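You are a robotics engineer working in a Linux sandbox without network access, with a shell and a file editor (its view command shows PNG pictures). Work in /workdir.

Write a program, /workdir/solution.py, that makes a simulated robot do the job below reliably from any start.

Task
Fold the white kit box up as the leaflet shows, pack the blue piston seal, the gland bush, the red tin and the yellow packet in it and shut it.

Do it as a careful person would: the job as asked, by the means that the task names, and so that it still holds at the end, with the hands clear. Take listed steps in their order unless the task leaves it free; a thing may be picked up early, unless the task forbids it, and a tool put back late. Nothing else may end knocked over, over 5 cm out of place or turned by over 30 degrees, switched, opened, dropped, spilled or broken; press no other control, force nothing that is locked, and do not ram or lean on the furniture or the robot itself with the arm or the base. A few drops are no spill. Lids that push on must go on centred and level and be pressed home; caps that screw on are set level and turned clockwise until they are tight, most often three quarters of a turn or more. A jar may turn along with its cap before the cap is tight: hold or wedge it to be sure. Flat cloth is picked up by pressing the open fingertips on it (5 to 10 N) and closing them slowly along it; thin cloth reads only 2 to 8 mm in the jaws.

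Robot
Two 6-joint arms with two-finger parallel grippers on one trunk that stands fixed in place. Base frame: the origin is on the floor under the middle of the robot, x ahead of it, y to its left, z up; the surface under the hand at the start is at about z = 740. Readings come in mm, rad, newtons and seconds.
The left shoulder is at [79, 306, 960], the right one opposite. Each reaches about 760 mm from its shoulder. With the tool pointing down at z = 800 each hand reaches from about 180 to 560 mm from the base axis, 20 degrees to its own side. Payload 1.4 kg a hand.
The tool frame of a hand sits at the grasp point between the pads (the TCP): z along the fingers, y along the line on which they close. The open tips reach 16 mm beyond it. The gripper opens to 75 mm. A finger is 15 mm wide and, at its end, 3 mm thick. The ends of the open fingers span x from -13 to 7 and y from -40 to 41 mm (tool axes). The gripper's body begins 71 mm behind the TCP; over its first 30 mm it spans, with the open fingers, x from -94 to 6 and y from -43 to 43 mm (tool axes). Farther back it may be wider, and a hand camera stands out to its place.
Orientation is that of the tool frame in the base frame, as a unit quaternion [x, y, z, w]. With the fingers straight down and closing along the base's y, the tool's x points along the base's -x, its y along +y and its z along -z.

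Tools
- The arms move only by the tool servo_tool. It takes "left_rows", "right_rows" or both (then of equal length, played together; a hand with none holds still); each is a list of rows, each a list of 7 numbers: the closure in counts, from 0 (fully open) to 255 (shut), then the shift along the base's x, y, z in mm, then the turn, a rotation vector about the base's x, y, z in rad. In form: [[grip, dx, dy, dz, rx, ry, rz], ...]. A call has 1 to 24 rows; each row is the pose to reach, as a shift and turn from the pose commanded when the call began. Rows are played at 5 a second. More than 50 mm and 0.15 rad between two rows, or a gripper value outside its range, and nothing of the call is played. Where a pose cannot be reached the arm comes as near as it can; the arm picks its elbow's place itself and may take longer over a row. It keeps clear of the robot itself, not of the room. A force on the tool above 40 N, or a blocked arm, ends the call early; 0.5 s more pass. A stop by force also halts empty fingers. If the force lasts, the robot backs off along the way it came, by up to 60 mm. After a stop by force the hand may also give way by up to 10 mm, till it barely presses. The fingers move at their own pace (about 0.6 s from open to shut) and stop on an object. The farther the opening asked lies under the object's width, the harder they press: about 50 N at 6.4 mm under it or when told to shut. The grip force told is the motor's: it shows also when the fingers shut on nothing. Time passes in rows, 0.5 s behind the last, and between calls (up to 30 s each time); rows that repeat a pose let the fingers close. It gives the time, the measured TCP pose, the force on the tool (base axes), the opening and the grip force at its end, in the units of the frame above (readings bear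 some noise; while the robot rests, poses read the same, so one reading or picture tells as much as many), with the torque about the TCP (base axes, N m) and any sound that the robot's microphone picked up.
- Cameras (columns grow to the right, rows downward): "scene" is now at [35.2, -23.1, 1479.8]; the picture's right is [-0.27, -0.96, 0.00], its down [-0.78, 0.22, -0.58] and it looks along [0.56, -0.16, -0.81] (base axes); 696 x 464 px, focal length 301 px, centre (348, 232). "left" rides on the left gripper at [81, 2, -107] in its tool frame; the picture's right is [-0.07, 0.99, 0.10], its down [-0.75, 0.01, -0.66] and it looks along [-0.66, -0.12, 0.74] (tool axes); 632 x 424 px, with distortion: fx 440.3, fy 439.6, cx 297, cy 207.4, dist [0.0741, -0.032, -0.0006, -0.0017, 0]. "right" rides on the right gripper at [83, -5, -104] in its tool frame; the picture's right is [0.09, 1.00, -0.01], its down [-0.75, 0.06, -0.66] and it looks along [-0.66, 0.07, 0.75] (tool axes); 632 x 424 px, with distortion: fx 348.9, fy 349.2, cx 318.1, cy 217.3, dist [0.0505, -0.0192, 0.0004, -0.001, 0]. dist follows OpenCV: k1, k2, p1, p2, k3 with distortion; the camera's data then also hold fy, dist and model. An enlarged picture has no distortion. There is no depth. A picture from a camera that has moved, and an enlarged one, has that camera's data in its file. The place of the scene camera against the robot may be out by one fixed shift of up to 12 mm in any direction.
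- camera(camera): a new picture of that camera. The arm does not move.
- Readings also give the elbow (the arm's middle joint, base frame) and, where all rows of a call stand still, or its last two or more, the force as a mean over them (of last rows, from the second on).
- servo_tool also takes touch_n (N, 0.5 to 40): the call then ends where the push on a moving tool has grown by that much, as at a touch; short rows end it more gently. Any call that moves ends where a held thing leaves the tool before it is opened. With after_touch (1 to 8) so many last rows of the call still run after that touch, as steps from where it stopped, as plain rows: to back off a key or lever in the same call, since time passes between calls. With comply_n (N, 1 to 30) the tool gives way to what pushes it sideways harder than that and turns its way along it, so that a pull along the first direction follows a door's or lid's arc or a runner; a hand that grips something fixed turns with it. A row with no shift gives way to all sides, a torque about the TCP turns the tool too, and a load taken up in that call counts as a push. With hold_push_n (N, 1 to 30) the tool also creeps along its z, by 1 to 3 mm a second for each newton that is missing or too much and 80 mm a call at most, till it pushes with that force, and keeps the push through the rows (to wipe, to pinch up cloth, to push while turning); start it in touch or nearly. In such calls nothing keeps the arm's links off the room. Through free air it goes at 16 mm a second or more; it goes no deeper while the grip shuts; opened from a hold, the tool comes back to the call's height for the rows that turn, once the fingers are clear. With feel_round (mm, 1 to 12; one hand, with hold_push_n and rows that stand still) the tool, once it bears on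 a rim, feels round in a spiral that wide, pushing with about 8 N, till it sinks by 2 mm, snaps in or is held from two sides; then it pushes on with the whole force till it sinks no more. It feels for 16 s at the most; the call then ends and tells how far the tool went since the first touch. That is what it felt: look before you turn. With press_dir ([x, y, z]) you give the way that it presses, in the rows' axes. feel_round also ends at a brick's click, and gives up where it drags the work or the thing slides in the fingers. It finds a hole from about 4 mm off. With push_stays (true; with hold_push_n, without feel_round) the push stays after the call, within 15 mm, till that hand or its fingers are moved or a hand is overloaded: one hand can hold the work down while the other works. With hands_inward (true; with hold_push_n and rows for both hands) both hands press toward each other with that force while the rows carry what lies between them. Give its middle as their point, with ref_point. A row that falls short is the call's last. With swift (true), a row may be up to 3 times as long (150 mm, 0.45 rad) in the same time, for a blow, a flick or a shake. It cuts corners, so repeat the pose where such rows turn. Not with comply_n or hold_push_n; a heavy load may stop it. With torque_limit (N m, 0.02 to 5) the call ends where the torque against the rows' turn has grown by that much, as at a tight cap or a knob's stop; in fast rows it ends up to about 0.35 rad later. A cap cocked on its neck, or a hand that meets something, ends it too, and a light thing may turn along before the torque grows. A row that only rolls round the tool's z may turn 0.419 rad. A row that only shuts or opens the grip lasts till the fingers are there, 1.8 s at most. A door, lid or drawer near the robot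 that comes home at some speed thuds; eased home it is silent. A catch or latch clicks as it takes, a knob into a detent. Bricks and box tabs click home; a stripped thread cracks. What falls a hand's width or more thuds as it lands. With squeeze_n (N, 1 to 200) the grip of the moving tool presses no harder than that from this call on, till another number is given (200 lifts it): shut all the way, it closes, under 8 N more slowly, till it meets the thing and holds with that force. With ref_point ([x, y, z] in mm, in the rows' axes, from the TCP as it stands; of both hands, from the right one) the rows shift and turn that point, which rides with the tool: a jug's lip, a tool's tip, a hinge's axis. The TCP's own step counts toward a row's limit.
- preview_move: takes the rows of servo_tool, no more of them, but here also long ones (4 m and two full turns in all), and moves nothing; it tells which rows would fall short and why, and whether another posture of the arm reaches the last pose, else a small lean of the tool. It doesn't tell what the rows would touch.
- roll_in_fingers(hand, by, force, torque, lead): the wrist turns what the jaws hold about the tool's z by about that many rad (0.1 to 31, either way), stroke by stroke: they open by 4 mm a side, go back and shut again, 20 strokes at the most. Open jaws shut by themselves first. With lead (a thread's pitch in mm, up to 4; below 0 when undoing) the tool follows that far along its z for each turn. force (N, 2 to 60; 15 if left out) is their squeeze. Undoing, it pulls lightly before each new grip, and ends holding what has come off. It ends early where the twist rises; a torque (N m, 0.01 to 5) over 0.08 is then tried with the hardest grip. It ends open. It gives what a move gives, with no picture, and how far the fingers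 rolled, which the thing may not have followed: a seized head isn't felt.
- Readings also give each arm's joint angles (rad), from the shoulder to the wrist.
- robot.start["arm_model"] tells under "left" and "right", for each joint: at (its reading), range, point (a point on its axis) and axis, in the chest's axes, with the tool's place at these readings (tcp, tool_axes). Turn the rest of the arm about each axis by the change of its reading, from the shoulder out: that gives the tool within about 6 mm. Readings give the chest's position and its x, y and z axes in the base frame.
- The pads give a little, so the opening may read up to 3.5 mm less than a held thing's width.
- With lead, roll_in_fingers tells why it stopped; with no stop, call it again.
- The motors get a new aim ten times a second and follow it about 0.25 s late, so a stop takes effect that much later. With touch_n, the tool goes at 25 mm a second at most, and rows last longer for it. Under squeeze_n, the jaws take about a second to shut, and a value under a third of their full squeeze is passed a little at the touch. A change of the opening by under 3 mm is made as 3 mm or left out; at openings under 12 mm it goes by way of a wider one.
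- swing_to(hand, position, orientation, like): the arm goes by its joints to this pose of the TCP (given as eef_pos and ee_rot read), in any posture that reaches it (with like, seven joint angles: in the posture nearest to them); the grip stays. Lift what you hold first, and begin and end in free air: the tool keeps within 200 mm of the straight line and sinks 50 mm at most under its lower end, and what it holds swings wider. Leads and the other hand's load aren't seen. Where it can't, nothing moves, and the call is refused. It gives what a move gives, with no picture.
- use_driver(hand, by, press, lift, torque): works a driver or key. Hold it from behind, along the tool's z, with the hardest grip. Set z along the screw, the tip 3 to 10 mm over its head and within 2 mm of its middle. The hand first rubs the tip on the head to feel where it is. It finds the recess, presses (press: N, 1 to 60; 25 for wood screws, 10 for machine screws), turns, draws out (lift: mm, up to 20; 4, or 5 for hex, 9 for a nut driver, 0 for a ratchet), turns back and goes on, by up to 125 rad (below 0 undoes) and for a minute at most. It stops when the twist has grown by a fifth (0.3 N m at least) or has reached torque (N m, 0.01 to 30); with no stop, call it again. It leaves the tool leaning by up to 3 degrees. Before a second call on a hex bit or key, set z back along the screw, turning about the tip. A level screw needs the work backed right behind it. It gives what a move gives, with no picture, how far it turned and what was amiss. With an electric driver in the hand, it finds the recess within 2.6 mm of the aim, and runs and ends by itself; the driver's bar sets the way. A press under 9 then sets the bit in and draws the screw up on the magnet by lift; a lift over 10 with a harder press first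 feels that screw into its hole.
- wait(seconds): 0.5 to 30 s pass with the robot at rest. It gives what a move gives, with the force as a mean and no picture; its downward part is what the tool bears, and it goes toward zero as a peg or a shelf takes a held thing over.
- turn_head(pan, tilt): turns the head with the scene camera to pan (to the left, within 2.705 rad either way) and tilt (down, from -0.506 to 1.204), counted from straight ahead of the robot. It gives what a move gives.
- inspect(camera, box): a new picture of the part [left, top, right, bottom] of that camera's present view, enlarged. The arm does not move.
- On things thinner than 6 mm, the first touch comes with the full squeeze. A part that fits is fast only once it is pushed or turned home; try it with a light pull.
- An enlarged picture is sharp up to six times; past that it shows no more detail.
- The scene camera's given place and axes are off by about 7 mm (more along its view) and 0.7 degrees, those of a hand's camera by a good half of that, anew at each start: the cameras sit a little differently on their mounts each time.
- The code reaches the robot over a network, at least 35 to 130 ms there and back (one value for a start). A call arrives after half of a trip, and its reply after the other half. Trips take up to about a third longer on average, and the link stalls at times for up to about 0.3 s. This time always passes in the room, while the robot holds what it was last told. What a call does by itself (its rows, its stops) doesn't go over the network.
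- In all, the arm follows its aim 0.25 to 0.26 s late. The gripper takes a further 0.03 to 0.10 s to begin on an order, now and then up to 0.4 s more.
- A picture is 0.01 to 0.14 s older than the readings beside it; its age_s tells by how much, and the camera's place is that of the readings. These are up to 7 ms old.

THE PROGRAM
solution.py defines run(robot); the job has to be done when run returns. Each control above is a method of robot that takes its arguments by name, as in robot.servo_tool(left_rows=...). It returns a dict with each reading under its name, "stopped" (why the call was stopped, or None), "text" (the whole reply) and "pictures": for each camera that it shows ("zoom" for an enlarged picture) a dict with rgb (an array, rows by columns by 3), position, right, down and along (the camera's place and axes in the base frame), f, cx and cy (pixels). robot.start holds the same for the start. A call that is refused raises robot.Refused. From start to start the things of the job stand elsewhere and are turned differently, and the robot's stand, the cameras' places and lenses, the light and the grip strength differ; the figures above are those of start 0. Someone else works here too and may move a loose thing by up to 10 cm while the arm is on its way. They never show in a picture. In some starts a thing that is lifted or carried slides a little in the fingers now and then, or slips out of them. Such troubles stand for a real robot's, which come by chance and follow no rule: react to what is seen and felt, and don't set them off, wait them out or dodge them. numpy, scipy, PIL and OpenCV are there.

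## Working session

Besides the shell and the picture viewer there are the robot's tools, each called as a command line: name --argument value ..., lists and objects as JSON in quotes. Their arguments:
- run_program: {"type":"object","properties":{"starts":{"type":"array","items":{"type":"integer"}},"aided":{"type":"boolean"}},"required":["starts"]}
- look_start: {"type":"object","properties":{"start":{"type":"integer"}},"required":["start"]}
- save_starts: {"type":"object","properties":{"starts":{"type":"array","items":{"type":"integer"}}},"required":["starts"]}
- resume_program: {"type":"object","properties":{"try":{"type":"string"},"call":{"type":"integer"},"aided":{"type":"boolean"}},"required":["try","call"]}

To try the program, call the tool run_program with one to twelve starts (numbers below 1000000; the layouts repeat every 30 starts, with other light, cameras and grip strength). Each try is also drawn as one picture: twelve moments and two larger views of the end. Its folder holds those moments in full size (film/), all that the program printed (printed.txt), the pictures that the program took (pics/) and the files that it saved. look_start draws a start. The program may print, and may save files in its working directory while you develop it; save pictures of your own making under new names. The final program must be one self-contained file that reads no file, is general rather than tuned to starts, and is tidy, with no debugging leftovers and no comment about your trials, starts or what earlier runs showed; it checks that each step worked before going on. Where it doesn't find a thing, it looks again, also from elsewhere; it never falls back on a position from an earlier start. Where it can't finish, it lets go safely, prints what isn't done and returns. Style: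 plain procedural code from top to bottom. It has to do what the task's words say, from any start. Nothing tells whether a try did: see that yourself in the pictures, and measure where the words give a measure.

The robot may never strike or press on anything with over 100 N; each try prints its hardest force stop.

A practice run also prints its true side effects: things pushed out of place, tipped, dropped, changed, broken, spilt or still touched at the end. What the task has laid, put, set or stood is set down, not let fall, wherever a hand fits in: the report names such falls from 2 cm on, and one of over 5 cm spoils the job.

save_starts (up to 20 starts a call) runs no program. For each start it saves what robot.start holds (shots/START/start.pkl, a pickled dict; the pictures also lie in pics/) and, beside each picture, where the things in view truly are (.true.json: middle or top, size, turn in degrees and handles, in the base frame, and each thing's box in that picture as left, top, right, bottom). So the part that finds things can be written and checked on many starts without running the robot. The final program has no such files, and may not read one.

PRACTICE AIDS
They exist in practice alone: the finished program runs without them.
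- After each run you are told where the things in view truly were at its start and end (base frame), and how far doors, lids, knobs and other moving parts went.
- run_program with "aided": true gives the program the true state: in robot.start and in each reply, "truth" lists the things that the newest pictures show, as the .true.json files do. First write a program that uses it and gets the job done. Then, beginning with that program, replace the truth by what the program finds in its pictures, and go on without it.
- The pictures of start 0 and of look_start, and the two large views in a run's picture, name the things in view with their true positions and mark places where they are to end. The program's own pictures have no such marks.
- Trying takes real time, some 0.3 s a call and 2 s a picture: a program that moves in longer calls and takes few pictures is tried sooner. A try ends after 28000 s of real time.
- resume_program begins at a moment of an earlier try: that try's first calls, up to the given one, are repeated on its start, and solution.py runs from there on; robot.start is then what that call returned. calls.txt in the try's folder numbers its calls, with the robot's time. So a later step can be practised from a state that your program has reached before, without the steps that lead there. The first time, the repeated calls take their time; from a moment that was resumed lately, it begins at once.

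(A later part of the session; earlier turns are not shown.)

run_program --starts '[22,23,24,26,27,28,29,39,48,33,43,44]' --aided true

```text
start 22: the program ran to its end; ended at 291 s after 315 calls; force stops 0; side effects: sk box is still touched; picture: runs/089_start22/film.png
truly, at the start (base frame, mm): white kit box middle [340.0, -20.0, 736.0], turned -100.0 degrees; blue piston seal middle [418.0, -414.0, 742.0], turned -35.0 degrees; white kit box inside top [342.0, -20.0, 737.0], turned -100.0 degrees; gland bush middle [289.0, 243.0, 744.0], turned 32.0 degrees; red tin middle [433.0, -277.0, 743.0], turned -138.0 degrees; yellow packet middle [449.0, 254.0, 744.0], turned 166.0 degrees; white kit box left side middle [359.0, 88.0, 736.0], turned to 0.0 degrees (shut 90.0, open 0.0); white kit box left front ear middle [261.0, 105.0, 736.0], turned to -0.0 degrees (shut 90.0, open 0.0); white kit box front wall middle [245.0, -3.0, 736.0], turned to -0.0 degrees (shut 90.0, open 0.0); white kit box left back ear middle [454.0, 71.0, 736.0], turned to 0.0 degrees (shut 90.0, open 0.0); white kit box wall top middle [219.0, 2.0, 736.0], turned to -0.0 degrees (shut 90.0, open 0.0); white kit box right side middle [321.0, -127.0, 736.0], turned to 0.0 degrees (shut 90.0, open 0.0); white kit box inner wall middle [194.0, 6.0, 736.0], turned to -0.0 degrees (shut 90.0, open 0.0); white kit box back wall middle [435.0, -36.0, 736.0], turned to -0.0 degrees (shut 90.0, open 0.0); white kit box right back ear middle [416.0, -144.0, 736.0], turned to 0.0 degrees (shut 90.0, open 0.0); white kit box right front ear middle [223.0, -110.0, 736.0], turned to -0.0 degrees (shut 90.0, open 0.0)
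truly, at the end (base frame, mm): white kit box middle [424.0, -34.0, 736.0], turned -99.0 degrees; white kit box inside top [425.0, -34.0, 737.0], turned -99.0 degrees; gland bush middle [289.0, 243.0, 744.0], turned 32.0 degrees; red tin middle [433.0, -277.0, 743.0], turned -138.0 degrees; yellow packet middle [449.0, 254.0, 744.0], turned 166.0 degrees; white kit box right back ear middle [485.0, -104.0, 758.0], turned to 89.8 degrees (shut 90.0, open 0.0); white kit box right side middle [411.0, -119.0, 759.0], turned to 90.1 degrees (shut 90.0, open 0.0); white kit box left side middle [437.0, 52.0, 759.0], turned to 90.9 degrees (shut 90.0, open 0.0); white kit box back wall middle [519.0, -48.0, 736.0], turned to 0.0 degrees (shut 90.0, open 0.0); white kit box right front ear middle [345.0, -80.0, 758.0], turned to 90.4 degrees (shut 90.0, open 0.0); white kit box left back ear middle [503.0, 16.0, 758.0], turned to 89.8 degrees (shut 90.0, open 0.0); white kit box front wall middle [328.0, -19.0, 736.0], turned to 0.1 degrees (shut 90.0, open 0.0); white kit box left front ear middle [363.0, 34.0, 758.0], turned to 91.0 degrees (shut 90.0, open 0.0); white kit box wall top middle [302.0, -15.0, 736.0], turned to 0.0 degrees (shut 90.0, open 0.0); white kit box inner wall middle [277.0, -12.0, 736.0], turned to -0.0 degrees (shut 90.0, open 0.0); white kit box lid middle [610.0, -62.0, 736.0], turned to -0.0 degrees (shut 90.0, open 0.0)
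truly, parts that move: white kit box left side turns from 90 (shut) to 0 (open) degrees: 0 at the start, 0 to 160.8 on the way, 90.9 at the end; white kit box left front ear turns from 90 (shut) to 0 (open) degrees: -0 at the start, -77.7 to 172 on the way, 91 at the end; white kit box front wall turns from 90 (shut) to 0 (open) degrees: -0 at the start, -0 to 0.1 on the way, 0.1 at the end; white kit box left back ear turns from 90 (shut) to 0 (open) degrees: 0 at the start, -77.7 to 172 on the way, 89.8 at the end; white kit box wall top turns from 90 (shut) to 0 (open) degrees: -0 at the start, -0 to -0 on the way, 0 at the end; white kit box right side turns from 90 (shut) to 0 (open) degrees: 0 at the start, 0 to 160.7 on the way, 90.1 at the end; white kit box inner wall turns from 90 (shut) to 0 (open) degrees: -0 at the start, -0 to -0 on the way, -0 at the end; white kit box back wall turns from 90 (shut) to 0 (open) degrees: -0 at the start, -0 to -0 on the way, 0 at the end

start 23: the program ran to its end; ended at 313 s after 365 calls; force stops 0; side effects: sk box is still touched; picture: runs/089_start23/film.png
truly, at the start (base frame, mm): white kit box middle [424.0, 54.0, 739.0], turned -146.0 degrees; blue piston seal middle [240.0, 243.0, 746.0], turned 177.0 degrees; white kit box inside top [425.0, 53.0, 740.0], turned -146.0 degrees; gland bush middle [301.0, -307.0, 746.0], turned 90.0 degrees; red tin middle [413.0, 280.0, 746.0], turned 40.0 degrees; yellow packet middle [341.0, -161.0, 747.0], turned -153.0 degrees; white kit box right back ear middle [387.0, -86.0, 739.0], turned to 0.0 degrees (shut 90.0, open 0.0); white kit box right side middle [333.0, -7.0, 739.0], turned to 0.0 degrees (shut 90.0, open 0.0); white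 kit box inner wall middle [341.0, 177.0, 739.0], turned to 0.0 degrees (shut 90.0, open 0.0); white kit box wall top middle [356.0, 156.0, 739.0], turned to -0.0 degrees (shut 90.0, open 0.0); white kit box front wall middle [370.0, 135.0, 739.0], turned to -0.0 degrees (shut 90.0, open 0.0); white kit box right front ear middle [278.0, 76.0, 739.0], turned to -0.0 degrees (shut 90.0, open 0.0); white kit box right lid wing middle [448.0, -160.0, 739.0], turned to 0.0 degrees (shut 90.0, open 0.0); white kit box back wall middle [478.0, -26.0, 739.0], turned to -0.0 degrees (shut 90.0, open 0.0); white kit box left front ear middle [459.0, 197.0, 739.0], turned to -0.0 degrees (shut 90.0, open 0.0); white kit box lid middle [529.0, -102.0, 739.0], turned to 0.0 degrees (shut 90.0, open 0.0)
truly, at the end (base frame, mm): white kit box middle [428.0, -14.0, 739.0], turned -96.0 degrees; blue piston seal middle [240.0, 243.0, 746.0], turned 177.0 degrees; white kit box inside top [430.0, -14.0, 740.0], turned -96.0 degrees; gland bush middle [301.0, -307.0, 746.0], turned 90.0 degrees; red tin middle [391.0, 295.0, 746.0], turned 41.0 degrees; yellow packet middle [347.0, -232.0, 747.0], turned -167.0 degrees; white kit box right back ear middle [492.0, -83.0, 761.0], turned to 89.4 degrees (shut 90.0, open 0.0); white kit box right side middle [419.0, -100.0, 761.0], turned to 89.4 degrees (shut 90.0, open 0.0); white kit box left side middle [438.0, 72.0, 761.0], turned to 90.4 degrees (shut 90.0, open 0.0); white kit box back wall middle [525.0, -25.0, 739.0], turned to 0.0 degrees (shut 90.0, open 0.0); white kit box right front ear middle [351.0, -64.0, 762.0], turned to 89.9 degrees (shut 90.0, open 0.0); white kit box left back ear middle [506.0, 39.0, 761.0],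 turned to 89.2 degrees (shut 90.0, open 0.0); white kit box front wall middle [332.0, -3.0, 739.0], turned to 0.1 degrees (shut 90.0, open 0.0); white kit box left front ear middle [365.0, 52.0, 761.0], turned to 90.2 degrees (shut 90.0, open 0.0); white kit box wall top middle [306.0, 0.0, 739.0], turned to -0.0 degrees (shut 90.0, open 0.0); white kit box inner wall middle [281.0, 3.0, 739.0], turned to -0.0 degrees (shut 90.0, open 0.0)
truly, parts that move: white kit box right back ear turns from 90 (shut) to 0 (open) degrees: 0 at the start, -78.9 to 172 on the way, 89.4 at the end; white kit box right side turns from 90 (shut) to 0 (open) degrees: 0 at the start, 0 to 161.3 on the way, 89.4 at the end; white kit box inner wall turns from 90 (shut) to 0 (open) degrees: 0 at the start, 0 to 0 on the way, -0 at the end; white kit box wall top turns from 90 (shut) to 0 (open) degrees: -0 at the start, -0 to -0 on the way, -0 at the end; white kit box front wall turns from 90 (shut) to 0 (open) degrees: -0 at the start, -0 to 0.1 on the way, 0.1 at the end; white kit box right front ear turns from 90 (shut) to 0 (open) degrees: -0 at the start, -78.9 to 172 on the way, 89.9 at the end; white kit box right lid wing turns from 90 (shut) to 0 (open) degrees: 0 at the start, 0 to 0 on the way, 0 at the end; white kit box back wall turns from 90 (shut) to 0 (open) degrees: -0 at the start, -0 to -0 on the way, 0 at the end

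start 24: the program ran to its end; ended at 486 s after 516 calls; force stops 0; side effects: sk box is still touched; picture: runs/089_start24/film.png
truly, at the start (base frame, mm): white kit box middle [436.0, 140.0, 737.0], turned -72.0 degrees; blue piston seal middle [426.0, 407.0, 745.0], turned -107.0 degrees; white kit box inside top [438.0, 141.0, 739.0], turned -72.0 degrees; gland bush middle [540.0, -82.0, 745.0], turned 10.0 degrees; red tin middle [683.0, -3.0, 745.0], turned 155.0 degrees; yellow packet middle [521.0, 332.0, 745.0], turned 76.0 degrees; white kit box left front ear middle [309.0, 214.0, 737.0], turned to -0.0 degrees (shut 90.0, open 0.0); white kit box left side middle [403.0, 244.0, 737.0], turned to 0.0 degrees (shut 90.0, open 0.0); white kit box front wall middle [344.0, 111.0, 737.0], turned to -0.0 degrees (shut 90.0, open 0.0); white kit box wall top middle [319.0, 103.0, 737.0], turned to -0.0 degrees (shut 90.0, open 0.0); white kit box inner wall middle [295.0, 95.0, 737.0], turned to 0.0 degrees (shut 90.0, open 0.0); white kit box left back ear middle [495.0, 273.0, 737.0], turned to 0.0 degrees (shut 90.0, open 0.0); white kit box back wall middle [529.0, 170.0, 737.0], turned to -0.0 degrees (shut 90.0, open 0.0); white kit box right front ear middle [375.0, 6.0, 737.0], turned to -0.0 degrees (shut 90.0, open 0.0); white kit box right side middle [469.0, 36.0, 737.0], turned to 0.0 degrees (shut 90.0, open 0.0); white kit box left lid wing middle [589.0, 292.0, 737.0], turned to 0.0 degrees (shut 90.0, open 0.0)
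truly, at the end (base frame, mm): white kit box middle [450.0, 12.0, 737.0], turned -92.0 degrees; blue piston seal middle [426.0, 407.0, 745.0], turned -107.0 degrees; white kit box inside top [452.0, 11.0, 739.0], turned -92.0 degrees; gland bush middle [431.0, -229.0, 745.0], turned -4.0 degrees; red tin middle [305.0, 330.0, 745.0], turned -89.0 degrees; yellow packet middle [345.0, 418.0, 745.0], turned 22.0 degrees; white kit box right side middle [447.0, -75.0, 760.0], turned to 90.1 degrees (shut 90.0, open 0.0); white kit box right back ear middle [518.0, -52.0, 760.0], turned to 90.0 degrees (shut 90.0, open 0.0); white kit box left side middle [454.0, 97.0, 760.0], turned to 91.6 degrees (shut 90.0, open 0.0); white kit box back wall middle [547.0, 8.0, 737.0], turned to 0.0 degrees (shut 90.0, open 0.0); white kit box right front ear middle [378.0, -44.0, 760.0], turned to 90.8 degrees (shut 90.0, open 0.0); white kit box left back ear middle [523.0, 69.0, 759.0], turned to 90.1 degrees (shut 90.0, open 0.0); white kit box front wall middle [353.0, 15.0, 738.0], turned to 0.0 degrees (shut 90.0, open 0.0); white kit box left front ear middle [382.0, 72.0, 759.0], turned to 90.7 degrees (shut 90.0, open 0.0); white kit box wall top middle [328.0, 16.0, 738.0], turned to 0.0 degrees (shut 90.0, open 0.0); white kit box inner wall middle [302.0, 17.0, 738.0], turned to -0.0 degrees (shut 90.0, open 0.0)
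truly, parts that move: white kit box left front ear turns from 90 (shut) to 0 (open) degrees: -0 at the start, -77.9 to 172 on the way, 90.7 at the end; white kit box left side turns from 90 (shut) to 0 (open) degrees: 0 at the start, 0 to 160.7 on the way, 91.6 at the end; white kit box front wall turns from 90 (shut) to 0 (open) degrees: -0 at the start, -0 to -0 on the way, 0 at the end; white kit box wall top turns from 90 (shut) to 0 (open) degrees: -0 at the start, -0 to -0 on the way, 0 at the end; white kit box inner wall turns from 90 (shut) to 0 (open) degrees: 0 at the start, 0 to 0 on the way, -0 at the end; white kit box left back ear turns from 90 (shut) to 0 (open) degrees: 0 at the start, -77.9 to 172 on the way, 90.1 at the end; white kit box back wall turns from 90 (shut) to 0 (open) degrees: -0 at the start, -0 to -0 on the way, 0 at the end; white kit box right front ear turns from 90 (shut) to 0 (open) degrees: -0 at the start, -78.9 to 172 on the way, 90.8 at the end

start 26: the program ran to its end; ended at 342 s after 410 calls; force stops 0; side effects: sk box is still touched; picture: runs/089_start26/film.png
truly, at the start (base frame, mm): white kit box middle [349.0, -24.0, 734.0], turned -77.0 degrees; blue piston seal middle [304.0, 270.0, 741.0], turned 47.0 degrees; white kit box inside top [351.0, -23.0, 736.0], turned -77.0 degrees; gland bush middle [452.0, -175.0, 741.0], turned -73.0 degrees; red tin middle [375.0, 156.0, 742.0], turned -94.0 degrees; yellow packet middle [368.0, -263.0, 743.0], turned -96.0 degrees; white kit box left side middle [325.0, 83.0, 734.0], turned to 0.0 degrees (shut 90.0, open 0.0); white kit box left front ear middle [228.0, 60.0, 734.0], turned to -0.0 degrees (shut 90.0, open 0.0); white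 kit box left back ear middle [418.0, 104.0, 734.0], turned to 0.0 degrees (shut 90.0, open 0.0); white kit box right front ear middle [277.0, -152.0, 734.0], turned to -0.0 degrees (shut 90.0, open 0.0); white kit box right side middle [374.0, -130.0, 734.0], turned to 0.0 degrees (shut 90.0, open 0.0); white kit box front wall middle [255.0, -45.0, 734.0], turned to -0.0 degrees (shut 90.0, open 0.0); white kit box back wall middle [443.0, -2.0, 734.0], turned to -0.0 degrees (shut 90.0, open 0.0); white kit box wall top middle [230.0, -51.0, 734.0], turned to -0.0 degrees (shut 90.0, open 0.0); white kit box inner wall middle [205.0, -57.0, 734.0], turned to -0.0 degrees (shut 90.0, open 0.0); white kit box left lid wing middle [513.0, 116.0, 734.0], turned to 0.0 degrees (shut 90.0, open 0.0)
truly, at the end (base frame, mm): white kit box middle [430.0, -7.0, 734.0], turned -93.0 degrees; blue piston seal middle [304.0, 270.0, 741.0], turned 47.0 degrees; white kit box inside top [432.0, -7.0, 736.0], turned -93.0 degrees; gland bush middle [450.0, -264.0, 741.0], turned -85.0 degrees; red tin middle [387.0, 231.0, 742.0], turned -81.0 degrees; yellow packet middle [364.0, -301.0, 743.0], turned 180.0 degrees; white kit box right back ear middle [498.0, -72.0, 757.0], turned to 89.6 degrees (shut 90.0, open 0.0); white kit box right side middle [426.0, -94.0, 757.0], turned to 89.8 degrees (shut 90.0, open 0.0); white kit box back wall middle [527.0, -13.0, 734.0], turned to 0.0 degrees (shut 90.0, open 0.0); white kit box left side middle [435.0, 79.0, 757.0], turned to 90.4 degrees (shut 90.0, open 0.0); white kit box right front ear middle [357.0, -61.0, 757.0], turned to 90.2 degrees (shut 90.0, open 0.0); white kit box left back ear middle [505.0, 50.0, 757.0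], turned to 89.5 degrees (shut 90.0, open 0.0); white kit box front wall middle [334.0, -2.0, 735.0], turned to 0.0 degrees (shut 90.0, open 0.0); white kit box left front ear middle [363.0, 54.0, 757.0], turned to 90.1 degrees (shut 90.0, open 0.0); white kit box wall top middle [308.0, 0.0, 735.0], turned to 0.0 degrees (shut 90.0, open 0.0); white kit box inner wall middle [283.0, 1.0, 735.0], turned to -0.0 degrees (shut 90.0, open 0.0)
truly, parts that move: white kit box left side turns from 90 (shut) to 0 (open) degrees: 0 at the start, 0 to 161 on the way, 90.4 at the end; white kit box left front ear turns from 90 (shut) to 0 (open) degrees: -0 at the start, -78.6 to 172 on the way, 90.1 at the end; white kit box left back ear turns from 90 (shut) to 0 (open) degrees: 0 at the start, -78.5 to 172 on the way, 89.5 at the end; white kit box right front ear turns from 90 (shut) to 0 (open) degrees: -0 at the start, -78.9 to 172 on the way, 90.2 at the end; white kit box right side turns from 90 (shut) to 0 (open) degrees: 0 at the start, 0 to 161.2 on the way, 89.8 at the end; white kit box front wall turns from 90 (shut) to 0 (open) degrees: -0 at the start, -0 to -0 on the way, 0 at the end; white kit box back wall turns from 90 (shut) to 0 (open) degrees: -0 at the start, -0 to -0 on the way, 0 at the end; white kit box wall top turns from 90 (shut) to 0 (open) degrees: -0 at the start, -0 to -0 on the way, 0 at the end

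start 27: the program ran to its end; ended at 336 s after 361 calls; force stops 0; side effects: sk box is still touched; picture: runs/089_start27/film.png
truly, at the start (base frame, mm): white kit box middle [329.0, 198.0, 748.0], turned -95.0 degrees; blue piston seal middle [412.0, 395.0, 755.0], turned -137.0 degrees; white kit box inside top [331.0, 198.0, 749.0], turned -95.0 degrees; gland bush middle [337.0, 446.0, 756.0], turned -55.0 degrees; red tin middle [546.0, 29.0, 755.0], turned -121.0 degrees; yellow packet middle [238.0, -103.0, 756.0], turned 101.0 degrees; white kit box right side middle [319.0, 89.0, 748.0], turned to 0.0 degrees (shut 90.0, open 0.0); white kit box right front ear middle [220.0, 99.0, 748.0], turned to -0.0 degrees (shut 90.0, open 0.0); white kit box right back ear middle [415.0, 81.0, 748.0], turned to 0.0 degrees (shut 90.0, open 0.0); white kit box left front ear middle [240.0, 316.0, 748.0], turned to -0.0 degrees (shut 90.0, open 0.0); white kit box left side middle [339.0, 307.0, 748.0], turned to 0.0 degrees (shut 90.0, open 0.0); white kit box front wall middle [233.0, 207.0, 748.0], turned to -0.0 degrees (shut 90.0, open 0.0); white kit box wall top middle [207.0, 209.0, 748.0], turned to -0.0 degrees (shut 90.0, open 0.0); white kit box inner wall middle [181.0, 211.0, 748.0], turned to 0.0 degrees (shut 90.0, open 0.0); white kit box back wall middle [425.0, 190.0, 748.0], turned to -0.0 degrees (shut 90.0, open 0.0); white kit box left back ear middle [434.0, 298.0, 748.0], turned to 0.0 degrees (shut 90.0, open 0.0)
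truly, at the end (base frame, mm): white kit box middle [430.0, 1.0, 748.0], turned -93.0 degrees; blue piston seal middle [412.0, 395.0, 755.0], turned -137.0 degrees; white kit box inside top [432.0, 1.0, 749.0], turned -93.0 degrees; gland bush middle [337.0, 446.0, 756.0], turned -55.0 degrees; red tin middle [480.0, 332.0, 755.0], turned -57.0 degrees; yellow packet middle [320.0, -254.0, 756.0], turned -168.0 degrees; white kit box right back ear middle [497.0, -64.0, 771.0], turned to 90.1 degrees (shut 90.0, open 0.0); white kit box right side middle [425.0, -85.0, 771.0], turned to 89.2 degrees (shut 90.0, open 0.0); white kit box back wall middle [527.0, -4.0, 748.0], turned to 0.0 degrees (shut 90.0, open 0.0); white kit box left side middle [435.0, 87.0, 771.0], turned to 91.2 degrees (shut 90.0, open 0.0); white kit box left back ear middle [505.0, 58.0, 770.0], turned to 90.1 degrees (shut 90.0, open 0.0); white kit box right front ear middle [357.0, -52.0, 771.0], turned to 90.6 degrees (shut 90.0, open 0.0); white kit box left front ear middle [364.0, 63.0, 770.0], turned to 90.8 degrees (shut 90.0, open 0.0); white kit box front wall middle [334.0, 7.0, 748.0], turned to 0.0 degrees (shut 90.0, open 0.0); white kit box wall top middle [308.0, 9.0, 748.0], turned to 0.0 degrees (shut 90.0, open 0.0); white kit box inner wall middle [283.0, 10.0, 748.0], turned to 0.0 degrees (shut 90.0, open 0.0)
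truly, parts that move: white kit box right side turns from 90 (shut) to 0 (open) degrees: 0 at the start, 0 to 161.3 on the way, 89.2 at the end; white kit box right front ear turns from 90 (shut) to 0 (open) degrees: -0 at the start, -78.9 to 172 on the way, 90.6 at the end; white kit box right back ear turns from 90 (shut) to 0 (open) degrees: 0 at the start, -78.9 to 172 on the way, 90.1 at the end; white kit box left front ear turns from 90 (shut) to 0 (open) degrees: -0 at the start, -77.9 to 172 on the way, 90.8 at the end; white kit box left side turns from 90 (shut) to 0 (open) degrees: 0 at the start, 0 to 160.8 on the way, 91.2 at the end; white kit box front wall turns from 90 (shut) to 0 (open) degrees: -0 at the start, -0 to -0 on the way, 0 at the end; white kit box wall top turns from 90 (shut) to 0 (open) degrees: -0 at the start, -0 to -0 on the way, 0 at the end; white kit box inner wall turns from 90 (shut) to 0 (open) degrees: 0 at the start, 0 to 0 on the way, 0 at the end

start 28: the program ran to its end; ended at 425 s after 480 calls; force stops 0; side effects: sk box is still touched; picture: runs/089_start28/film.png
truly, at the start (base frame, mm): white kit box middle [477.0, -7.0, 744.0], turned -119.0 degrees; blue piston seal middle [497.0, -257.0, 750.0], turned -60.0 degrees; white kit box inside top [479.0, -7.0, 745.0], turned -119.0 degrees; gland bush middle [319.0, 165.0, 751.0], turned 27.0 degrees; red tin middle [390.0, -206.0, 750.0], turned -152.0 degrees; yellow packet middle [473.0, 305.0, 751.0], turned -69.0 degrees; white kit box inner wall middle [348.0, 66.0, 744.0], turned to 0.0 degrees (shut 90.0, open 0.0); white kit box wall top middle [370.0, 53.0, 744.0], turned to -0.0 degrees (shut 90.0, open 0.0);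 white kit box front wall middle [393.0, 41.0, 744.0], turned to -0.0 degrees (shut 90.0, open 0.0); white kit box right side middle [424.0, -102.0, 744.0], turned to 0.0 degrees (shut 90.0, open 0.0); white kit box right front ear middle [337.0, -53.0, 744.0], turned to -0.0 degrees (shut 90.0, open 0.0); white kit box left front ear middle [444.0, 137.0, 744.0], turned to -0.0 degrees (shut 90.0, open 0.0); white kit box right back ear middle [508.0, -149.0, 744.0], turned to 0.0 degrees (shut 90.0, open 0.0); white kit box left side middle [530.0, 89.0, 744.0], turned to 0.0 degrees (shut 90.0, open 0.0); white kit box back wall middle [562.0, -54.0, 744.0], turned to -0.0 degrees (shut 90.0, open 0.0); white kit box right lid wing middle [595.0, -186.0, 744.0], turned to 0.0 degrees (shut 90.0, open 0.0)
truly, at the end (base frame, mm): white kit box middle [447.0, 58.0, 744.0], turned -102.0 degrees; white kit box inside top [448.0, 58.0, 745.0], turned -102.0 degrees; gland bush middle [396.0, 283.0, 751.0], turned -139.0 degrees; red tin middle [370.0, -298.0, 750.0], turned -168.0 degrees; yellow packet middle [473.0, 305.0, 751.0], turned -69.0 degrees; white kit box right back ear middle [503.0, -17.0, 767.0], turned to 90.1 degrees (shut 90.0, open 0.0); white kit box right side middle [428.0, -27.0, 766.0], turned to 88.4 degrees (shut 90.0, open 0.0); white kit box left side middle [465.0, 142.0, 766.0], turned to 90.3 degrees (shut 90.0, open 0.0); white kit box back wall middle [541.0, 37.0, 744.0], turned to 0.0 degrees (shut 90.0, open 0.0); white kit box right front ear middle [365.0, 16.0, 767.0], turned to 89.8 degrees (shut 90.0, open 0.0); white kit box left back ear middle [529.0, 102.0, 766.0], turned to 89.4 degrees (shut 90.0, open 0.0); white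 kit box front wall middle [352.0, 78.0, 744.0], turned to 0.0 degrees (shut 90.0, open 0.0); white kit box left front ear middle [391.0, 129.0, 766.0], turned to 91.7 degrees (shut 90.0, open 0.0); white kit box wall top middle [327.0, 84.0, 744.0], turned to 0.0 degrees (shut 90.0, open 0.0); white kit box inner wall middle [302.0, 89.0, 744.0], turned to -0.0 degrees (shut 90.0, open 0.0); white kit box lid middle [631.0, 18.0, 744.0], turned to -0.0 degrees (shut 90.0, open 0.0)
truly, parts that move: white kit box inner wall turns from 90 (shut) to 0 (open) degrees: 0 at the start, 0 to 0 on the way, -0 at the end; white kit box wall top turns from 90 (shut) to 0 (open) degrees: -0 at the start, -0 to -0 on the way, 0 at the end; white kit box front wall turns from 90 (shut) to 0 (open) degrees: -0 at the start, -0 to -0 on the way, 0 at the end; white kit box right side turns from 90 (shut) to 0 (open) degrees: 0 at the start, 0 to 161.2 on the way, 88.4 at the end; white kit box right front ear turns from 90 (shut) to 0 (open) degrees: -0 at the start, -78.9 to 172 on the way, 89.8 at the end; white kit box left front ear turns from 90 (shut) to 0 (open) degrees: -0 at the start, -78.2 to 172 on the way, 91.7 at the end; white kit box right back ear turns from 90 (shut) to 0 (open) degrees: 0 at the start, -78.9 to 172 on the way, 90.1 at the end; white kit box left side turns from 90 (shut) to 0 (open) degrees: 0 at the start, 0 to 160.9 on the way, 90.3 at the end

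start 29: the program ran to its end; ended at 311 s after 349 calls; force stops 0; side effects: sk box is still touched; picture: runs/089_start29/film.png
truly, at the start (base frame, mm): white kit box middle [344.0, 98.0, 737.0], turned -95.0 degrees; blue piston seal middle [433.0, -125.0, 744.0], turned 14.0 degrees; white kit box inside top [345.0, 98.0, 738.0], turned -95.0 degrees; gland bush middle [354.0, 290.0, 744.0], turned 128.0 degrees; red tin middle [433.0, 451.0, 744.0], turned -1.0 degrees; yellow packet middle [329.0, -226.0, 744.0], turned -88.0 degrees; white kit box right front ear middle [235.0, -2.0, 737.0], turned to -0.0 degrees (shut 90.0, open 0.0); white kit box right side middle [334.0, -11.0, 737.0], turned to 0.0 degrees (shut 90.0, open 0.0); white kit box right back ear middle [429.0, -19.0, 737.0], turned to 0.0 degrees (shut 90.0, open 0.0); white kit box front wall middle [247.0, 107.0, 737.0], turned to -0.0 degrees (shut 90.0, open 0.0); white kit box left front ear middle [255.0, 215.0, 737.0], turned to -0.0 degrees (shut 90.0, open 0.0); white kit box wall top middle [222.0, 109.0, 737.0], turned to -0.0 degrees (shut 90.0, open 0.0); white kit box inner wall middle [196.0, 111.0, 737.0], turned to 0.0 degrees (shut 90.0, open 0.0); white kit box left side middle [354.0, 206.0, 737.0], turned to 0.0 degrees (shut 90.0, open 0.0); white kit box back wall middle [440.0, 89.0, 737.0], turned to -0.0 degrees (shut 90.0, open 0.0); white kit box left back ear middle [449.0, 197.0, 737.0], turned to 0.0 degrees (shut 90.0, open 0.0)
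truly, at the end (base frame, mm): white kit box middle [432.0, -1.0, 737.0], turned -93.0 degrees; blue piston seal middle [425.0, -247.0, 744.0], turned -5.0 degrees; white kit box inside top [434.0, -2.0, 738.0], turned -93.0 degrees; gland bush middle [354.0, 290.0, 744.0], turned 128.0 degrees; red tin middle [433.0, 451.0, 744.0], turned -1.0 degrees; yellow packet middle [341.0, -306.0, 744.0], turned 180.0 degrees; white kit box right back ear middle [499.0, -66.0, 758.0], turned to 90.0 degrees (shut 90.0, open 0.0); white kit box right side middle [427.0, -87.0, 759.0], turned to 91.6 degrees (shut 90.0, open 0.0); white kit box back wall middle [528.0, -7.0, 737.0], turned to 0.0 degrees (shut 90.0, open 0.0); white kit box left side middle [436.0, 85.0, 759.0], turned to 91.0 degrees (shut 90.0, open 0.0); white kit box right front ear middle [358.0, -55.0, 758.0], turned to 90.5 degrees (shut 90.0, open 0.0); white kit box left back ear middle [506.0, 55.0, 759.0], turned to 89.9 degrees (shut 90.0, open 0.0); white kit box front wall middle [335.0, 4.0, 737.0], turned to 0.0 degrees (shut 90.0, open 0.0); white kit box left front ear middle [365.0, 60.0, 759.0], turned to 90.7 degrees (shut 90.0, open 0.0); white kit box wall top middle [309.0, 5.0, 737.0], turned to 0.0 degrees (shut 90.0, open 0.0); white kit box inner wall middle [284.0, 6.0, 737.0], turned to -0.0 degrees (shut 90.0, open 0.0)
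truly, parts that move: white kit box right front ear turns from 90 (shut) to 0 (open) degrees: -0 at the start, -78.9 to 172 on the way, 90.5 at the end; white kit box right side turns from 90 (shut) to 0 (open) degrees: 0 at the start, 0 to 161.2 on the way, 91.6 at the end; white kit box right back ear turns from 90 (shut) to 0 (open) degrees: 0 at the start, -78.9 to 172 on the way, 90 at the end; white kit box front wall turns from 90 (shut) to 0 (open) degrees: -0 at the start, -0 to -0 on the way, 0 at the end; white kit box left front ear turns from 90 (shut) to 0 (open) degrees: -0 at the start, -78.9 to 172 on the way, 90.7 at the end; white kit box wall top turns from 90 (shut) to 0 (open) degrees: -0 at the start, -0 to -0 on the way, 0 at the end; white kit box inner wall turns from 90 (shut) to 0 (open) degrees: 0 at the start, 0 to 0 on the way, -0 at the end; white kit box left side turns from 90 (shut) to 0 (open) degrees: 0 at the start, 0 to 161.3 on the way, 91 at the end

start 39: the program ran to its end; ended at 341 s after 407 calls; force stops 0; side effects: sk box is still touched; picture: runs/089_start39/film.png
truly, at the start (base frame, mm): white kit box middle [419.0, 44.0, 732.0], turned -111.0 degrees; blue piston seal middle [437.0, 294.0, 738.0], turned 130.0 degrees; white kit box inside top [421.0, 44.0, 733.0], turned -111.0 degrees; gland bush middle [467.0, 411.0, 739.0], turned -11.0 degrees; red tin middle [279.0, -161.0, 739.0], turned -141.0 degrees; yellow packet middle [423.0, -193.0, 740.0], turned -115.0 degrees; white kit box right front ear middle [287.0, -21.0, 732.0], turned to -0.0 degrees (shut 90.0, open 0.0); white kit box left front ear middle [366.0, 182.0, 732.0], turned to -0.0 degrees (shut 90.0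, open 0.0); white kit box right side middle [379.0, -57.0, 732.0], turned to 0.0 degrees (shut 90.0, open 0.0); white kit box front wall middle [329.0, 80.0, 732.0], turned to -0.0 degrees (shut 90.0, open 0.0); white kit box wall top middle [305.0, 89.0, 732.0], turned to -0.0 degrees (shut 90.0, open 0.0); white kit box inner wall middle [281.0, 98.0, 732.0], turned to 0.0 degrees (shut 90.0, open 0.0); white kit box left side middle [459.0, 146.0, 732.0], turned to 0.0 degrees (shut 90.0, open 0.0); white kit box right back ear middle [469.0, -92.0, 732.0], turned to 0.0 degrees (shut 90.0, open 0.0); white kit box back wall middle [509.0, 9.0, 732.0], turned to -0.0 degrees (shut 90.0, open 0.0); white kit box left back ear middle [548.0, 111.0, 732.0], turned to 0.0 degrees (shut 90.0, open 0.0)
truly, at the end (base frame, mm): white kit box middle [425.0, 7.0, 732.0], turned -96.0 degrees; blue piston seal middle [437.0, 294.0, 738.0], turned 130.0 degrees; white kit box inside top [426.0, 7.0, 733.0], turned -96.0 degrees; gland bush middle [467.0, 411.0, 739.0], turned -11.0 degrees; red tin middle [307.0, -227.0, 739.0], turned -158.0 degrees; yellow packet middle [369.0, -295.0, 740.0], turned 180.0 degrees; white kit box right back ear middle [488.0, -62.0, 755.0], turned to 89.6 degrees (shut 90.0, open 0.0); white kit box right side middle [415.0, -79.0, 754.0], turned to 88.5 degrees (shut 90.0, open 0.0); white kit box left side middle [434.0, 93.0, 754.0], turned to 90.5 degrees (shut 90.0, open 0.0); white kit box back wall middle [521.0, -3.0, 732.0], turned to 0.0 degrees (shut 90.0, open 0.0); white kit box right front ear middle [348.0, -43.0, 755.0], turned to 90.0 degrees (shut 90.0, open 0.0); white kit box left back ear middle [502.0, 60.0, 754.0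], turned to 89.3 degrees (shut 90.0, open 0.0); white kit box front wall middle [328.0, 18.0, 732.0], turned to 0.0 degrees (shut 90.0, open 0.0); white kit box left front ear middle [361.0, 72.0, 754.0], turned to 90.1 degrees (shut 90.0, open 0.0); white kit box wall top middle [303.0, 21.0, 732.0], turned to -0.0 degrees (shut 90.0, open 0.0); white kit box inner wall middle [277.0, 24.0, 732.0], turned to -0.0 degrees (shut 90.0, open 0.0)
truly, parts that move: white kit box right front ear turns from 90 (shut) to 0 (open) degrees: -0 at the start, -78.4 to 172 on the way, 90 at the end; white kit box left front ear turns from 90 (shut) to 0 (open) degrees: -0 at the start, -78.1 to 172 on the way, 90.1 at the end; white kit box right side turns from 90 (shut) to 0 (open) degrees: 0 at the start, 0 to 160.9 on the way, 88.5 at the end; white kit box front wall turns from 90 (shut) to 0 (open) degrees: -0 at the start, -0 to 0.1 on the way, 0 at the end; white kit box wall top turns from 90 (shut) to 0 (open) degrees: -0 at the start, -0 to -0 on the way, -0 at the end; white kit box inner wall turns from 90 (shut) to 0 (open) degrees: 0 at the start, 0 to 0 on the way, -0 at the end; white kit box left side turns from 90 (shut) to 0 (open) degrees: 0 at the start, 0 to 160.8 on the way, 90.5 at the end; white kit box right back ear turns from 90 (shut) to 0 (open) degrees: 0 at the start, -78.4 to 172 on the way, 89.6 at the end

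start 48: the program ran to its end; ended at 291 s after 327 calls; force stops 1, the hardest at 40 N; side effects: sk box is still touched; picture: runs/089_start48/film.png
truly, at the start (base frame, mm): white kit box middle [430.0, -151.0, 745.0], turned -111.0 degrees; blue piston seal middle [495.0, 230.0, 751.0], turned 166.0 degrees; white kit box inside top [432.0, -151.0, 746.0], turned -111.0 degrees; gland bush middle [384.0, -326.0, 752.0], turned -167.0 degrees; red tin middle [427.0, -393.0, 752.0], turned -58.0 degrees; yellow packet middle [304.0, 177.0, 752.0], turned 83.0 degrees; white kit box left front ear middle [377.0, -13.0, 745.0], turned to -0.0 degrees (shut 90.0, open 0.0); white kit box right front ear middle [298.0, -216.0, 745.0], turned to -0.0 degrees (shut 90.0, open 0.0); white kit box inner wall middle [292.0, -97.0, 745.0], turned to 0.0 degrees (shut 90.0, open 0.0); white kit box wall top middle [316.0, -106.0, 745.0], turned to -0.0 degrees (shut 90.0, open 0.0); white kit box right side middle [391.0, -252.0, 745.0], turned to 0.0 degrees (shut 90.0, open 0.0); white kit box front wall middle [340.0, -115.0, 745.0], turned to -0.0 degrees (shut 90.0, open 0.0); white kit box left side middle [470.0, -49.0, 745.0], turned to 0.0 degrees (shut 90.0, open 0.0); white kit box right back ear middle [480.0, -287.0, 745.0], turned to 0.0 degrees (shut 90.0, open 0.0); white kit box back wall middle [521.0, -186.0, 745.0], turned to -0.0 degrees (shut 90.0, open 0.0); white kit box right lid wing middle [573.0, -312.0, 745.0], turned to 0.0 degrees (shut 90.0, open 0.0)
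truly, at the end (base frame, mm): white kit box middle [431.0, -131.0, 745.0], turned -105.0 degrees; blue piston seal middle [495.0, 230.0, 751.0], turned 166.0 degrees; white kit box inside top [433.0, -131.0, 746.0], turned -105.0 degrees; gland bush middle [349.0, -346.0, 752.0], turned -171.0 degrees; red tin middle [427.0, -393.0, 752.0], turned -58.0 degrees; yellow packet middle [304.0, 177.0, 752.0], turned 83.0 degrees; white kit box right side middle [409.0, -215.0, 767.0], turned to 87.6 degrees (shut 90.0, open 0.0); white kit box right back ear middle [484.0, -209.0, 768.0], turned to 89.4 degrees (shut 90.0, open 0.0); white kit box left side middle [454.0, -47.0, 767.0], turned to 89.2 degrees (shut 90.0, open 0.0); white kit box back wall middle [525.0, -156.0, 745.0], turned to 0.0 degrees (shut 90.0, open 0.0); white kit box right front ear middle [348.0, -169.0, 768.0], turned to 90.0 degrees (shut 90.0, open 0.0); white kit box left back ear middle [516.0, -90.0, 767.0], turned to 88.9 degrees (shut 90.0, open 0.0); white kit box front wall middle [338.0, -106.0, 745.0], turned to 0.0 degrees (shut 90.0, open 0.0); white kit box left front ear middle [378.0, -56.0, 768.0], turned to 90.2 degrees (shut 90.0, open 0.0); white kit box wall top middle [313.0, -99.0, 745.0], turned to -0.0 degrees (shut 90.0, open 0.0); white kit box inner wall middle [288.0, -92.0, 745.0], turned to -0.0 degrees (shut 90.0, open 0.0)
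truly, parts that move: white kit box left front ear turns from 90 (shut) to 0 (open) degrees: -0 at the start, -78.5 to 172 on the way, 90.2 at the end; white kit box right front ear turns from 90 (shut) to 0 (open) degrees: -0 at the start, -78.9 to 172 on the way, 90 at the end; white kit box inner wall turns from 90 (shut) to 0 (open) degrees: 0 at the start, 0 to 0 on the way, -0 at the end; white kit box wall top turns from 90 (shut) to 0 (open) degrees: -0 at the start, -0 to -0 on the way, -0 at the end; white kit box right side turns from 90 (shut) to 0 (open) degrees: 0 at the start, 0 to 161.3 on the way, 87.6 at the end; white kit box front wall turns from 90 (shut) to 0 (open) degrees: -0 at the start, -0 to -0 on the way, 0 at the end; white kit box left side turns from 90 (shut) to 0 (open) degrees: 0 at the start, 0 to 161.1 on the way, 89.2 at the end; white kit box right back ear turns from 90 (shut) to 0 (open) degrees: 0 at the start, -78.9 to 172 on the way, 89.4 at the end

start 33: the program ran to its end; ended at 348 s after 416 calls; force stops 0; side effects: sk box is still touched; picture: runs/089_start33/film.png
truly, at the start (base frame, mm): white kit box middle [428.0, -78.0, 732.0], turned -111.0 degrees; blue piston seal middle [380.0, -400.0, 739.0], turned 100.0 degrees; white kit box inside top [429.0, -78.0, 733.0], turned -111.0 degrees; gland bush middle [646.0, 59.0, 740.0], turned -36.0 degrees; red tin middle [365.0, -248.0, 739.0], turned 91.0 degrees; yellow packet middle [439.0, 130.0, 739.0], turned -179.0 degrees; white kit box right front ear middle [296.0, -144.0, 732.0], turned to -0.0 degrees (shut 90.0, open 0.0); white kit box right side middle [388.0, -179.0, 732.0], turned to 0.0 degrees (shut 90.0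, open 0.0); white kit box right back ear middle [478.0, -214.0, 732.0], turned to 0.0 degrees (shut 90.0, open 0.0); white kit box front wall middle [337.0, -43.0, 732.0], turned to -0.0 degrees (shut 90.0, open 0.0); white kit box wall top middle [313.0, -33.0, 732.0], turned to -0.0 degrees (shut 90.0, open 0.0); white kit box inner wall middle [289.0, -24.0, 732.0], turned to -0.0 degrees (shut 90.0, open 0.0); white kit box back wall middle [518.0, -112.0, 732.0], turned to -0.0 degrees (shut 90.0, open 0.0); white kit box right lid wing middle [570.0, -239.0, 732.0], turned to 0.0 degrees (shut 90.0, open 0.0); white kit box lid middle [603.0, -145.0, 732.0], turned to 0.0 degrees (shut 90.0, open 0.0); white kit box left front ear middle [374.0, 60.0, 732.0], turned to -0.0 degrees (shut 90.0, open 0.0)
truly, at the end (base frame, mm): white kit box middle [421.0, -113.0, 732.0], turned -95.0 degrees; blue piston seal middle [380.0, -400.0, 739.0], turned 100.0 degrees; white kit box inside top [423.0, -113.0, 733.0], turned -95.0 degrees; gland bush middle [366.0, 324.0, 740.0], turned -25.0 degrees; red tin middle [307.0, -323.0, 739.0], turned 121.0 degrees; yellow packet middle [395.0, 231.0, 739.0], turned 167.0 degrees; white kit box right back ear middle [487.0, -180.0, 755.0], turned to 89.5 degrees (shut 90.0, open 0.0); white kit box right side middle [414.0, -199.0, 755.0], turned to 89.4 degrees (shut 90.0, open 0.0); white kit box back wall middle [518.0, -121.0, 732.0], turned to 0.0 degrees (shut 90.0, open 0.0); white kit box left side middle [429.0, -26.0, 755.0], turned to 88.2 degrees (shut 90.0, open 0.0); white kit box right front ear middle [346.0, -164.0, 755.0], turned to 90.5 degrees (shut 90.0, open 0.0); white kit box left back ear middle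 [497.0, -58.0, 755.0], turned to 89.6 degrees (shut 90.0, open 0.0); white kit box front wall middle [325.0, -104.0, 732.0], turned to 0.1 degrees (shut 90.0, open 0.0); white kit box left front ear middle [356.0, -48.0, 755.0], turned to 90.1 degrees (shut 90.0, open 0.0); white kit box wall top middle [299.0, -102.0, 732.0], turned to -0.0 degrees (shut 90.0, open 0.0); white kit box inner wall middle [274.0, -100.0, 732.0], turned to -0.0 degrees (shut 90.0, open 0.0)
truly, parts that move: white kit box right front ear turns from 90 (shut) to 0 (open) degrees: -0 at the start, -78.9 to 172 on the way, 90.5 at the end; white kit box right side turns from 90 (shut) to 0 (open) degrees: 0 at the start, 0 to 161.1 on the way, 89.4 at the end; white kit box right back ear turns from 90 (shut) to 0 (open) degrees: 0 at the start, -78.9 to 172 on the way, 89.5 at the end; white kit box front wall turns from 90 (shut) to 0 (open) degrees: -0 at the start, -0 to 0.1 on the way, 0.1 at the end; white kit box wall top turns from 90 (shut) to 0 (open) degrees: -0 at the start, -0 to -0 on the way, -0 at the end; white kit box inner wall turns from 90 (shut) to 0 (open) degrees: -0 at the start, -0 to -0 on the way, -0 at the end; white kit box back wall turns from 90 (shut) to 0 (open) degrees: -0 at the start, -0 to -0 on the way, 0 at the end; white kit box right lid wing turns from 90 (shut) to 0 (open) degrees: 0 at the start, 0 to 0 on the way, 0 at the end

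start 43: the program ran to its end; ended at 334 s after 381 calls; force stops 0; side effects: sk box is still touched; picture: runs/089_start43/film.png
truly, at the start (base frame, mm): white kit box middle [424.0, 150.0, 733.0], turned -95.0 degrees; blue piston seal middle [497.0, -66.0, 740.0], turned -130.0 degrees; white kit box inside top [425.0, 150.0, 734.0], turned -95.0 degrees; gland bush middle [626.0, -230.0, 741.0], turned 37.0 degrees; red tin middle [446.0, 320.0, 740.0], turned 114.0 degrees; yellow packet middle [374.0, 341.0, 740.0], turned 163.0 degrees; white kit box left front ear middle [334.0, 268.0, 733.0], turned to -0.0 degrees (shut 90.0, open 0.0); white kit box left side middle [433.0, 259.0, 733.0], turned to 0.0 degrees (shut 90.0, open 0.0); white kit box front wall middle [327.0, 159.0, 733.0], turned to -0.0 degrees (shut 90.0, open 0.0); white kit box wall top middle [301.0, 161.0, 733.0], turned to -0.0 degrees (shut 90.0, open 0.0); white kit box inner wall middle [276.0, 163.0, 733.0], turned to 0.0 degrees (shut 90.0, open 0.0); white kit box left back ear middle [529.0, 251.0, 733.0], turned to 0.0 degrees (shut 90.0, open 0.0); white kit box right front ear middle [315.0, 50.0, 733.0], turned to -0.0 degrees (shut 90.0, open 0.0); white kit box back wall middle [520.0, 142.0, 733.0], turned to -0.0 degrees (shut 90.0, open 0.0); white kit box right side middle [414.0, 42.0, 733.0], turned to 0.0 degrees (shut 90.0, open 0.0); white kit box right back ear middle [510.0, 34.0, 733.0], turned to 0.0 degrees (shut 90.0, open 0.0)
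truly, at the end (base frame, mm): white kit box middle [430.0, 7.0, 733.0], turned -95.0 degrees; blue piston seal middle [363.0, -302.0, 740.0], turned -168.0 degrees; white kit box inside top [431.0, 6.0, 734.0], turned -95.0 degrees; gland bush middle [626.0, -230.0, 741.0], turned 37.0 degrees; red tin middle [446.0, 320.0, 740.0], turned 114.0 degrees; yellow packet middle [374.0, 341.0, 740.0], turned 163.0 degrees; white kit box right back ear middle [495.0, -61.0, 756.0], turned to 89.4 degrees (shut 90.0, open 0.0); white kit box right side middle [423.0, -80.0, 756.0], turned to 88.3 degrees (shut 90.0, open 0.0); white kit box left side middle [437.0, 93.0, 756.0], turned to 89.9 degrees (shut 90.0, open 0.0); white kit box back wall middle [526.0, -1.0, 733.0], turned to 0.0 degrees (shut 90.0, open 0.0); white kit box right front ear middle [354.0, -46.0, 756.0], turned to 90.0 degrees (shut 90.0, open 0.0); white kit box left back ear middle [505.0, 62.0, 755.0], turned to 89.3 degrees (shut 90.0, open 0.0); white kit box front wall middle [333.0, 15.0, 733.0], turned to 0.0 degrees (shut 90.0, open 0.0); white kit box left front ear middle [364.0, 70.0, 756.0], turned to 90.1 degrees (shut 90.0, open 0.0); white kit box wall top middle [307.0, 17.0, 733.0], turned to 0.0 degrees (shut 90.0, open 0.0); white kit box inner wall middle [282.0, 19.0, 733.0], turned to -0.0 degrees (shut 90.0, open 0.0)
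truly, parts that move: white kit box left front ear turns from 90 (shut) to 0 (open) degrees: -0 at the start, -78.4 to 172 on the way, 90.1 at the end; white kit box left side turns from 90 (shut) to 0 (open) degrees: 0 at the start, 0 to 160.9 on the way, 89.9 at the end; white kit box front wall turns from 90 (shut) to 0 (open) degrees: -0 at the start, -0 to -0 on the way, 0 at the end; white kit box wall top turns from 90 (shut) to 0 (open) degrees: -0 at the start, -0 to -0 on the way, 0 at the end; white kit box inner wall turns from 90 (shut) to 0 (open) degrees: 0 at the start, 0 to 0 on the way, -0 at the end; white kit box left back ear turns from 90 (shut) to 0 (open) degrees: 0 at the start, -78.4 to 172 on the way, 89.3 at the end; white kit box right front ear turns from 90 (shut) to 0 (open) degrees: -0 at the start, -78.9 to 172 on the way, 90 at the end; white kit box back wall turns from 90 (shut) to 0 (open) degrees: -0 at the start, -0 to -0 on the way, 0 at the end

start 44: the program ran to its end; ended at 398 s after 462 calls; force stops 0; side effects: sk box is still touched; picture: runs/089_start44/film.png
truly, at the start (base frame, mm): white kit box middle [331.0, 111.0, 741.0], turned -123.0 degrees; blue piston seal middle [339.0, -203.0, 749.0], turned 74.0 degrees; white kit box inside top [332.0, 110.0, 743.0], turned -123.0 degrees; gland bush middle [321.0, 300.0, 749.0], turned 29.0 degrees; red tin middle [272.0, -127.0, 749.0], turned 7.0 degrees; yellow packet middle [195.0, 356.0, 750.0], turned -120.0 degrees; white kit box right side middle [271.0, 19.0, 741.0], turned to 0.0 degrees (shut 90.0, open 0.0); white kit box right back ear middle [352.0, -33.0, 741.0], turned to 0.0 degrees (shut 90.0, open 0.0); white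 kit box right front ear middle [188.0, 73.0, 741.0], turned to -0.0 degrees (shut 90.0, open 0.0); white kit box left front ear middle [306.0, 256.0, 741.0], turned to -0.0 degrees (shut 90.0, open 0.0); white kit box right lid wing middle [437.0, -76.0, 741.0], turned to 0.0 degrees (shut 90.0, open 0.0); white kit box back wall middle [412.0, 58.0, 742.0], turned to 0.0 degrees (shut 90.0, open 0.0); white kit box left side middle [390.0, 203.0, 741.0], turned to 0.0 degrees (shut 90.0, open 0.0); white kit box front wall middle [249.0, 164.0, 741.0], turned to 0.0 degrees (shut 90.0, open 0.0); white kit box wall top middle [228.0, 178.0, 741.0], turned to 0.0 degrees (shut 90.0, open 0.0); white kit box inner wall middle [206.0, 191.0, 741.0], turned to 0.0 degrees (shut 90.0, open 0.0)
truly, at the end (base frame, mm): white kit box middle [428.0, 17.0, 741.0], turned -99.0 degrees; blue piston seal middle [372.0, -326.0, 749.0], turned 50.0 degrees; white kit box inside top [429.0, 16.0, 743.0], turned -99.0 degrees; gland bush middle [364.0, 329.0, 749.0], turned -11.0 degrees; yellow packet middle [195.0, 356.0, 750.0], turned -120.0 degrees; white kit box right side middle [414.0, -70.0, 764.0], turned to 88.1 degrees (shut 90.0, open 0.0); white kit box right back ear middle [488.0, -56.0, 765.0], turned to 89.7 degrees (shut 90.0, open 0.0); white kit box left side middle [441.0, 102.0, 764.0], turned to 89.1 degrees (shut 90.0, open 0.0); white kit box back wall middle [523.0, 1.0, 741.0], turned to 0.0 degrees (shut 90.0, open 0.0); white kit box right front ear middle [349.0, -30.0, 765.0], turned to 90.1 degrees (shut 90.0, open 0.0); white kit box left back ear middle [507.0, 66.0, 764.0], turned to 89.5 degrees (shut 90.0, open 0.0); white kit box front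 wall middle [332.0, 32.0, 742.0], turned to 0.0 degrees (shut 90.0, open 0.0); white kit box left front ear middle [367.0, 85.0, 764.0], turned to 90.1 degrees (shut 90.0, open 0.0); white kit box wall top middle [307.0, 36.0, 742.0], turned to -0.0 degrees (shut 90.0, open 0.0); white kit box inner wall middle [281.0, 40.0, 742.0], turned to -0.0 degrees (shut 90.0, open 0.0); white kit box lid middle [614.0, -13.0, 741.0], turned to -0.0 degrees (shut 90.0, open 0.0)
truly, parts that move: white kit box right side turns from 90 (shut) to 0 (open) degrees: 0 at the start, 0 to 160.9 on the way, 88.1 at the end; white kit box right back ear turns from 90 (shut) to 0 (open) degrees: 0 at the start, -78.5 to 172 on the way, 89.7 at the end; white kit box right front ear turns from 90 (shut) to 0 (open) degrees: -0 at the start, -78.6 to 172 on the way, 90.1 at the end; white kit box left front ear turns from 90 (shut) to 0 (open) degrees: -0 at the start, -78.7 to 172 on the way, 90.1 at the end; white kit box right lid wing turns from 90 (shut) to 0 (open) degrees: 0 at the start, 0 to 0 on the way, 0 at the end; white kit box back wall turns from 90 (shut) to 0 (open) degrees: 0 at the start, 0 to 0 on the way, 0 at the end; white kit box left side turns from 90 (shut) to 0 (open) degrees: 0 at the start, 0 to 161 on the way, 89.1 at the end; white kit box front wall turns from 90 (shut) to 0 (open) degrees: 0 at the start, 0 to 0 on the way, 0 at the end
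```

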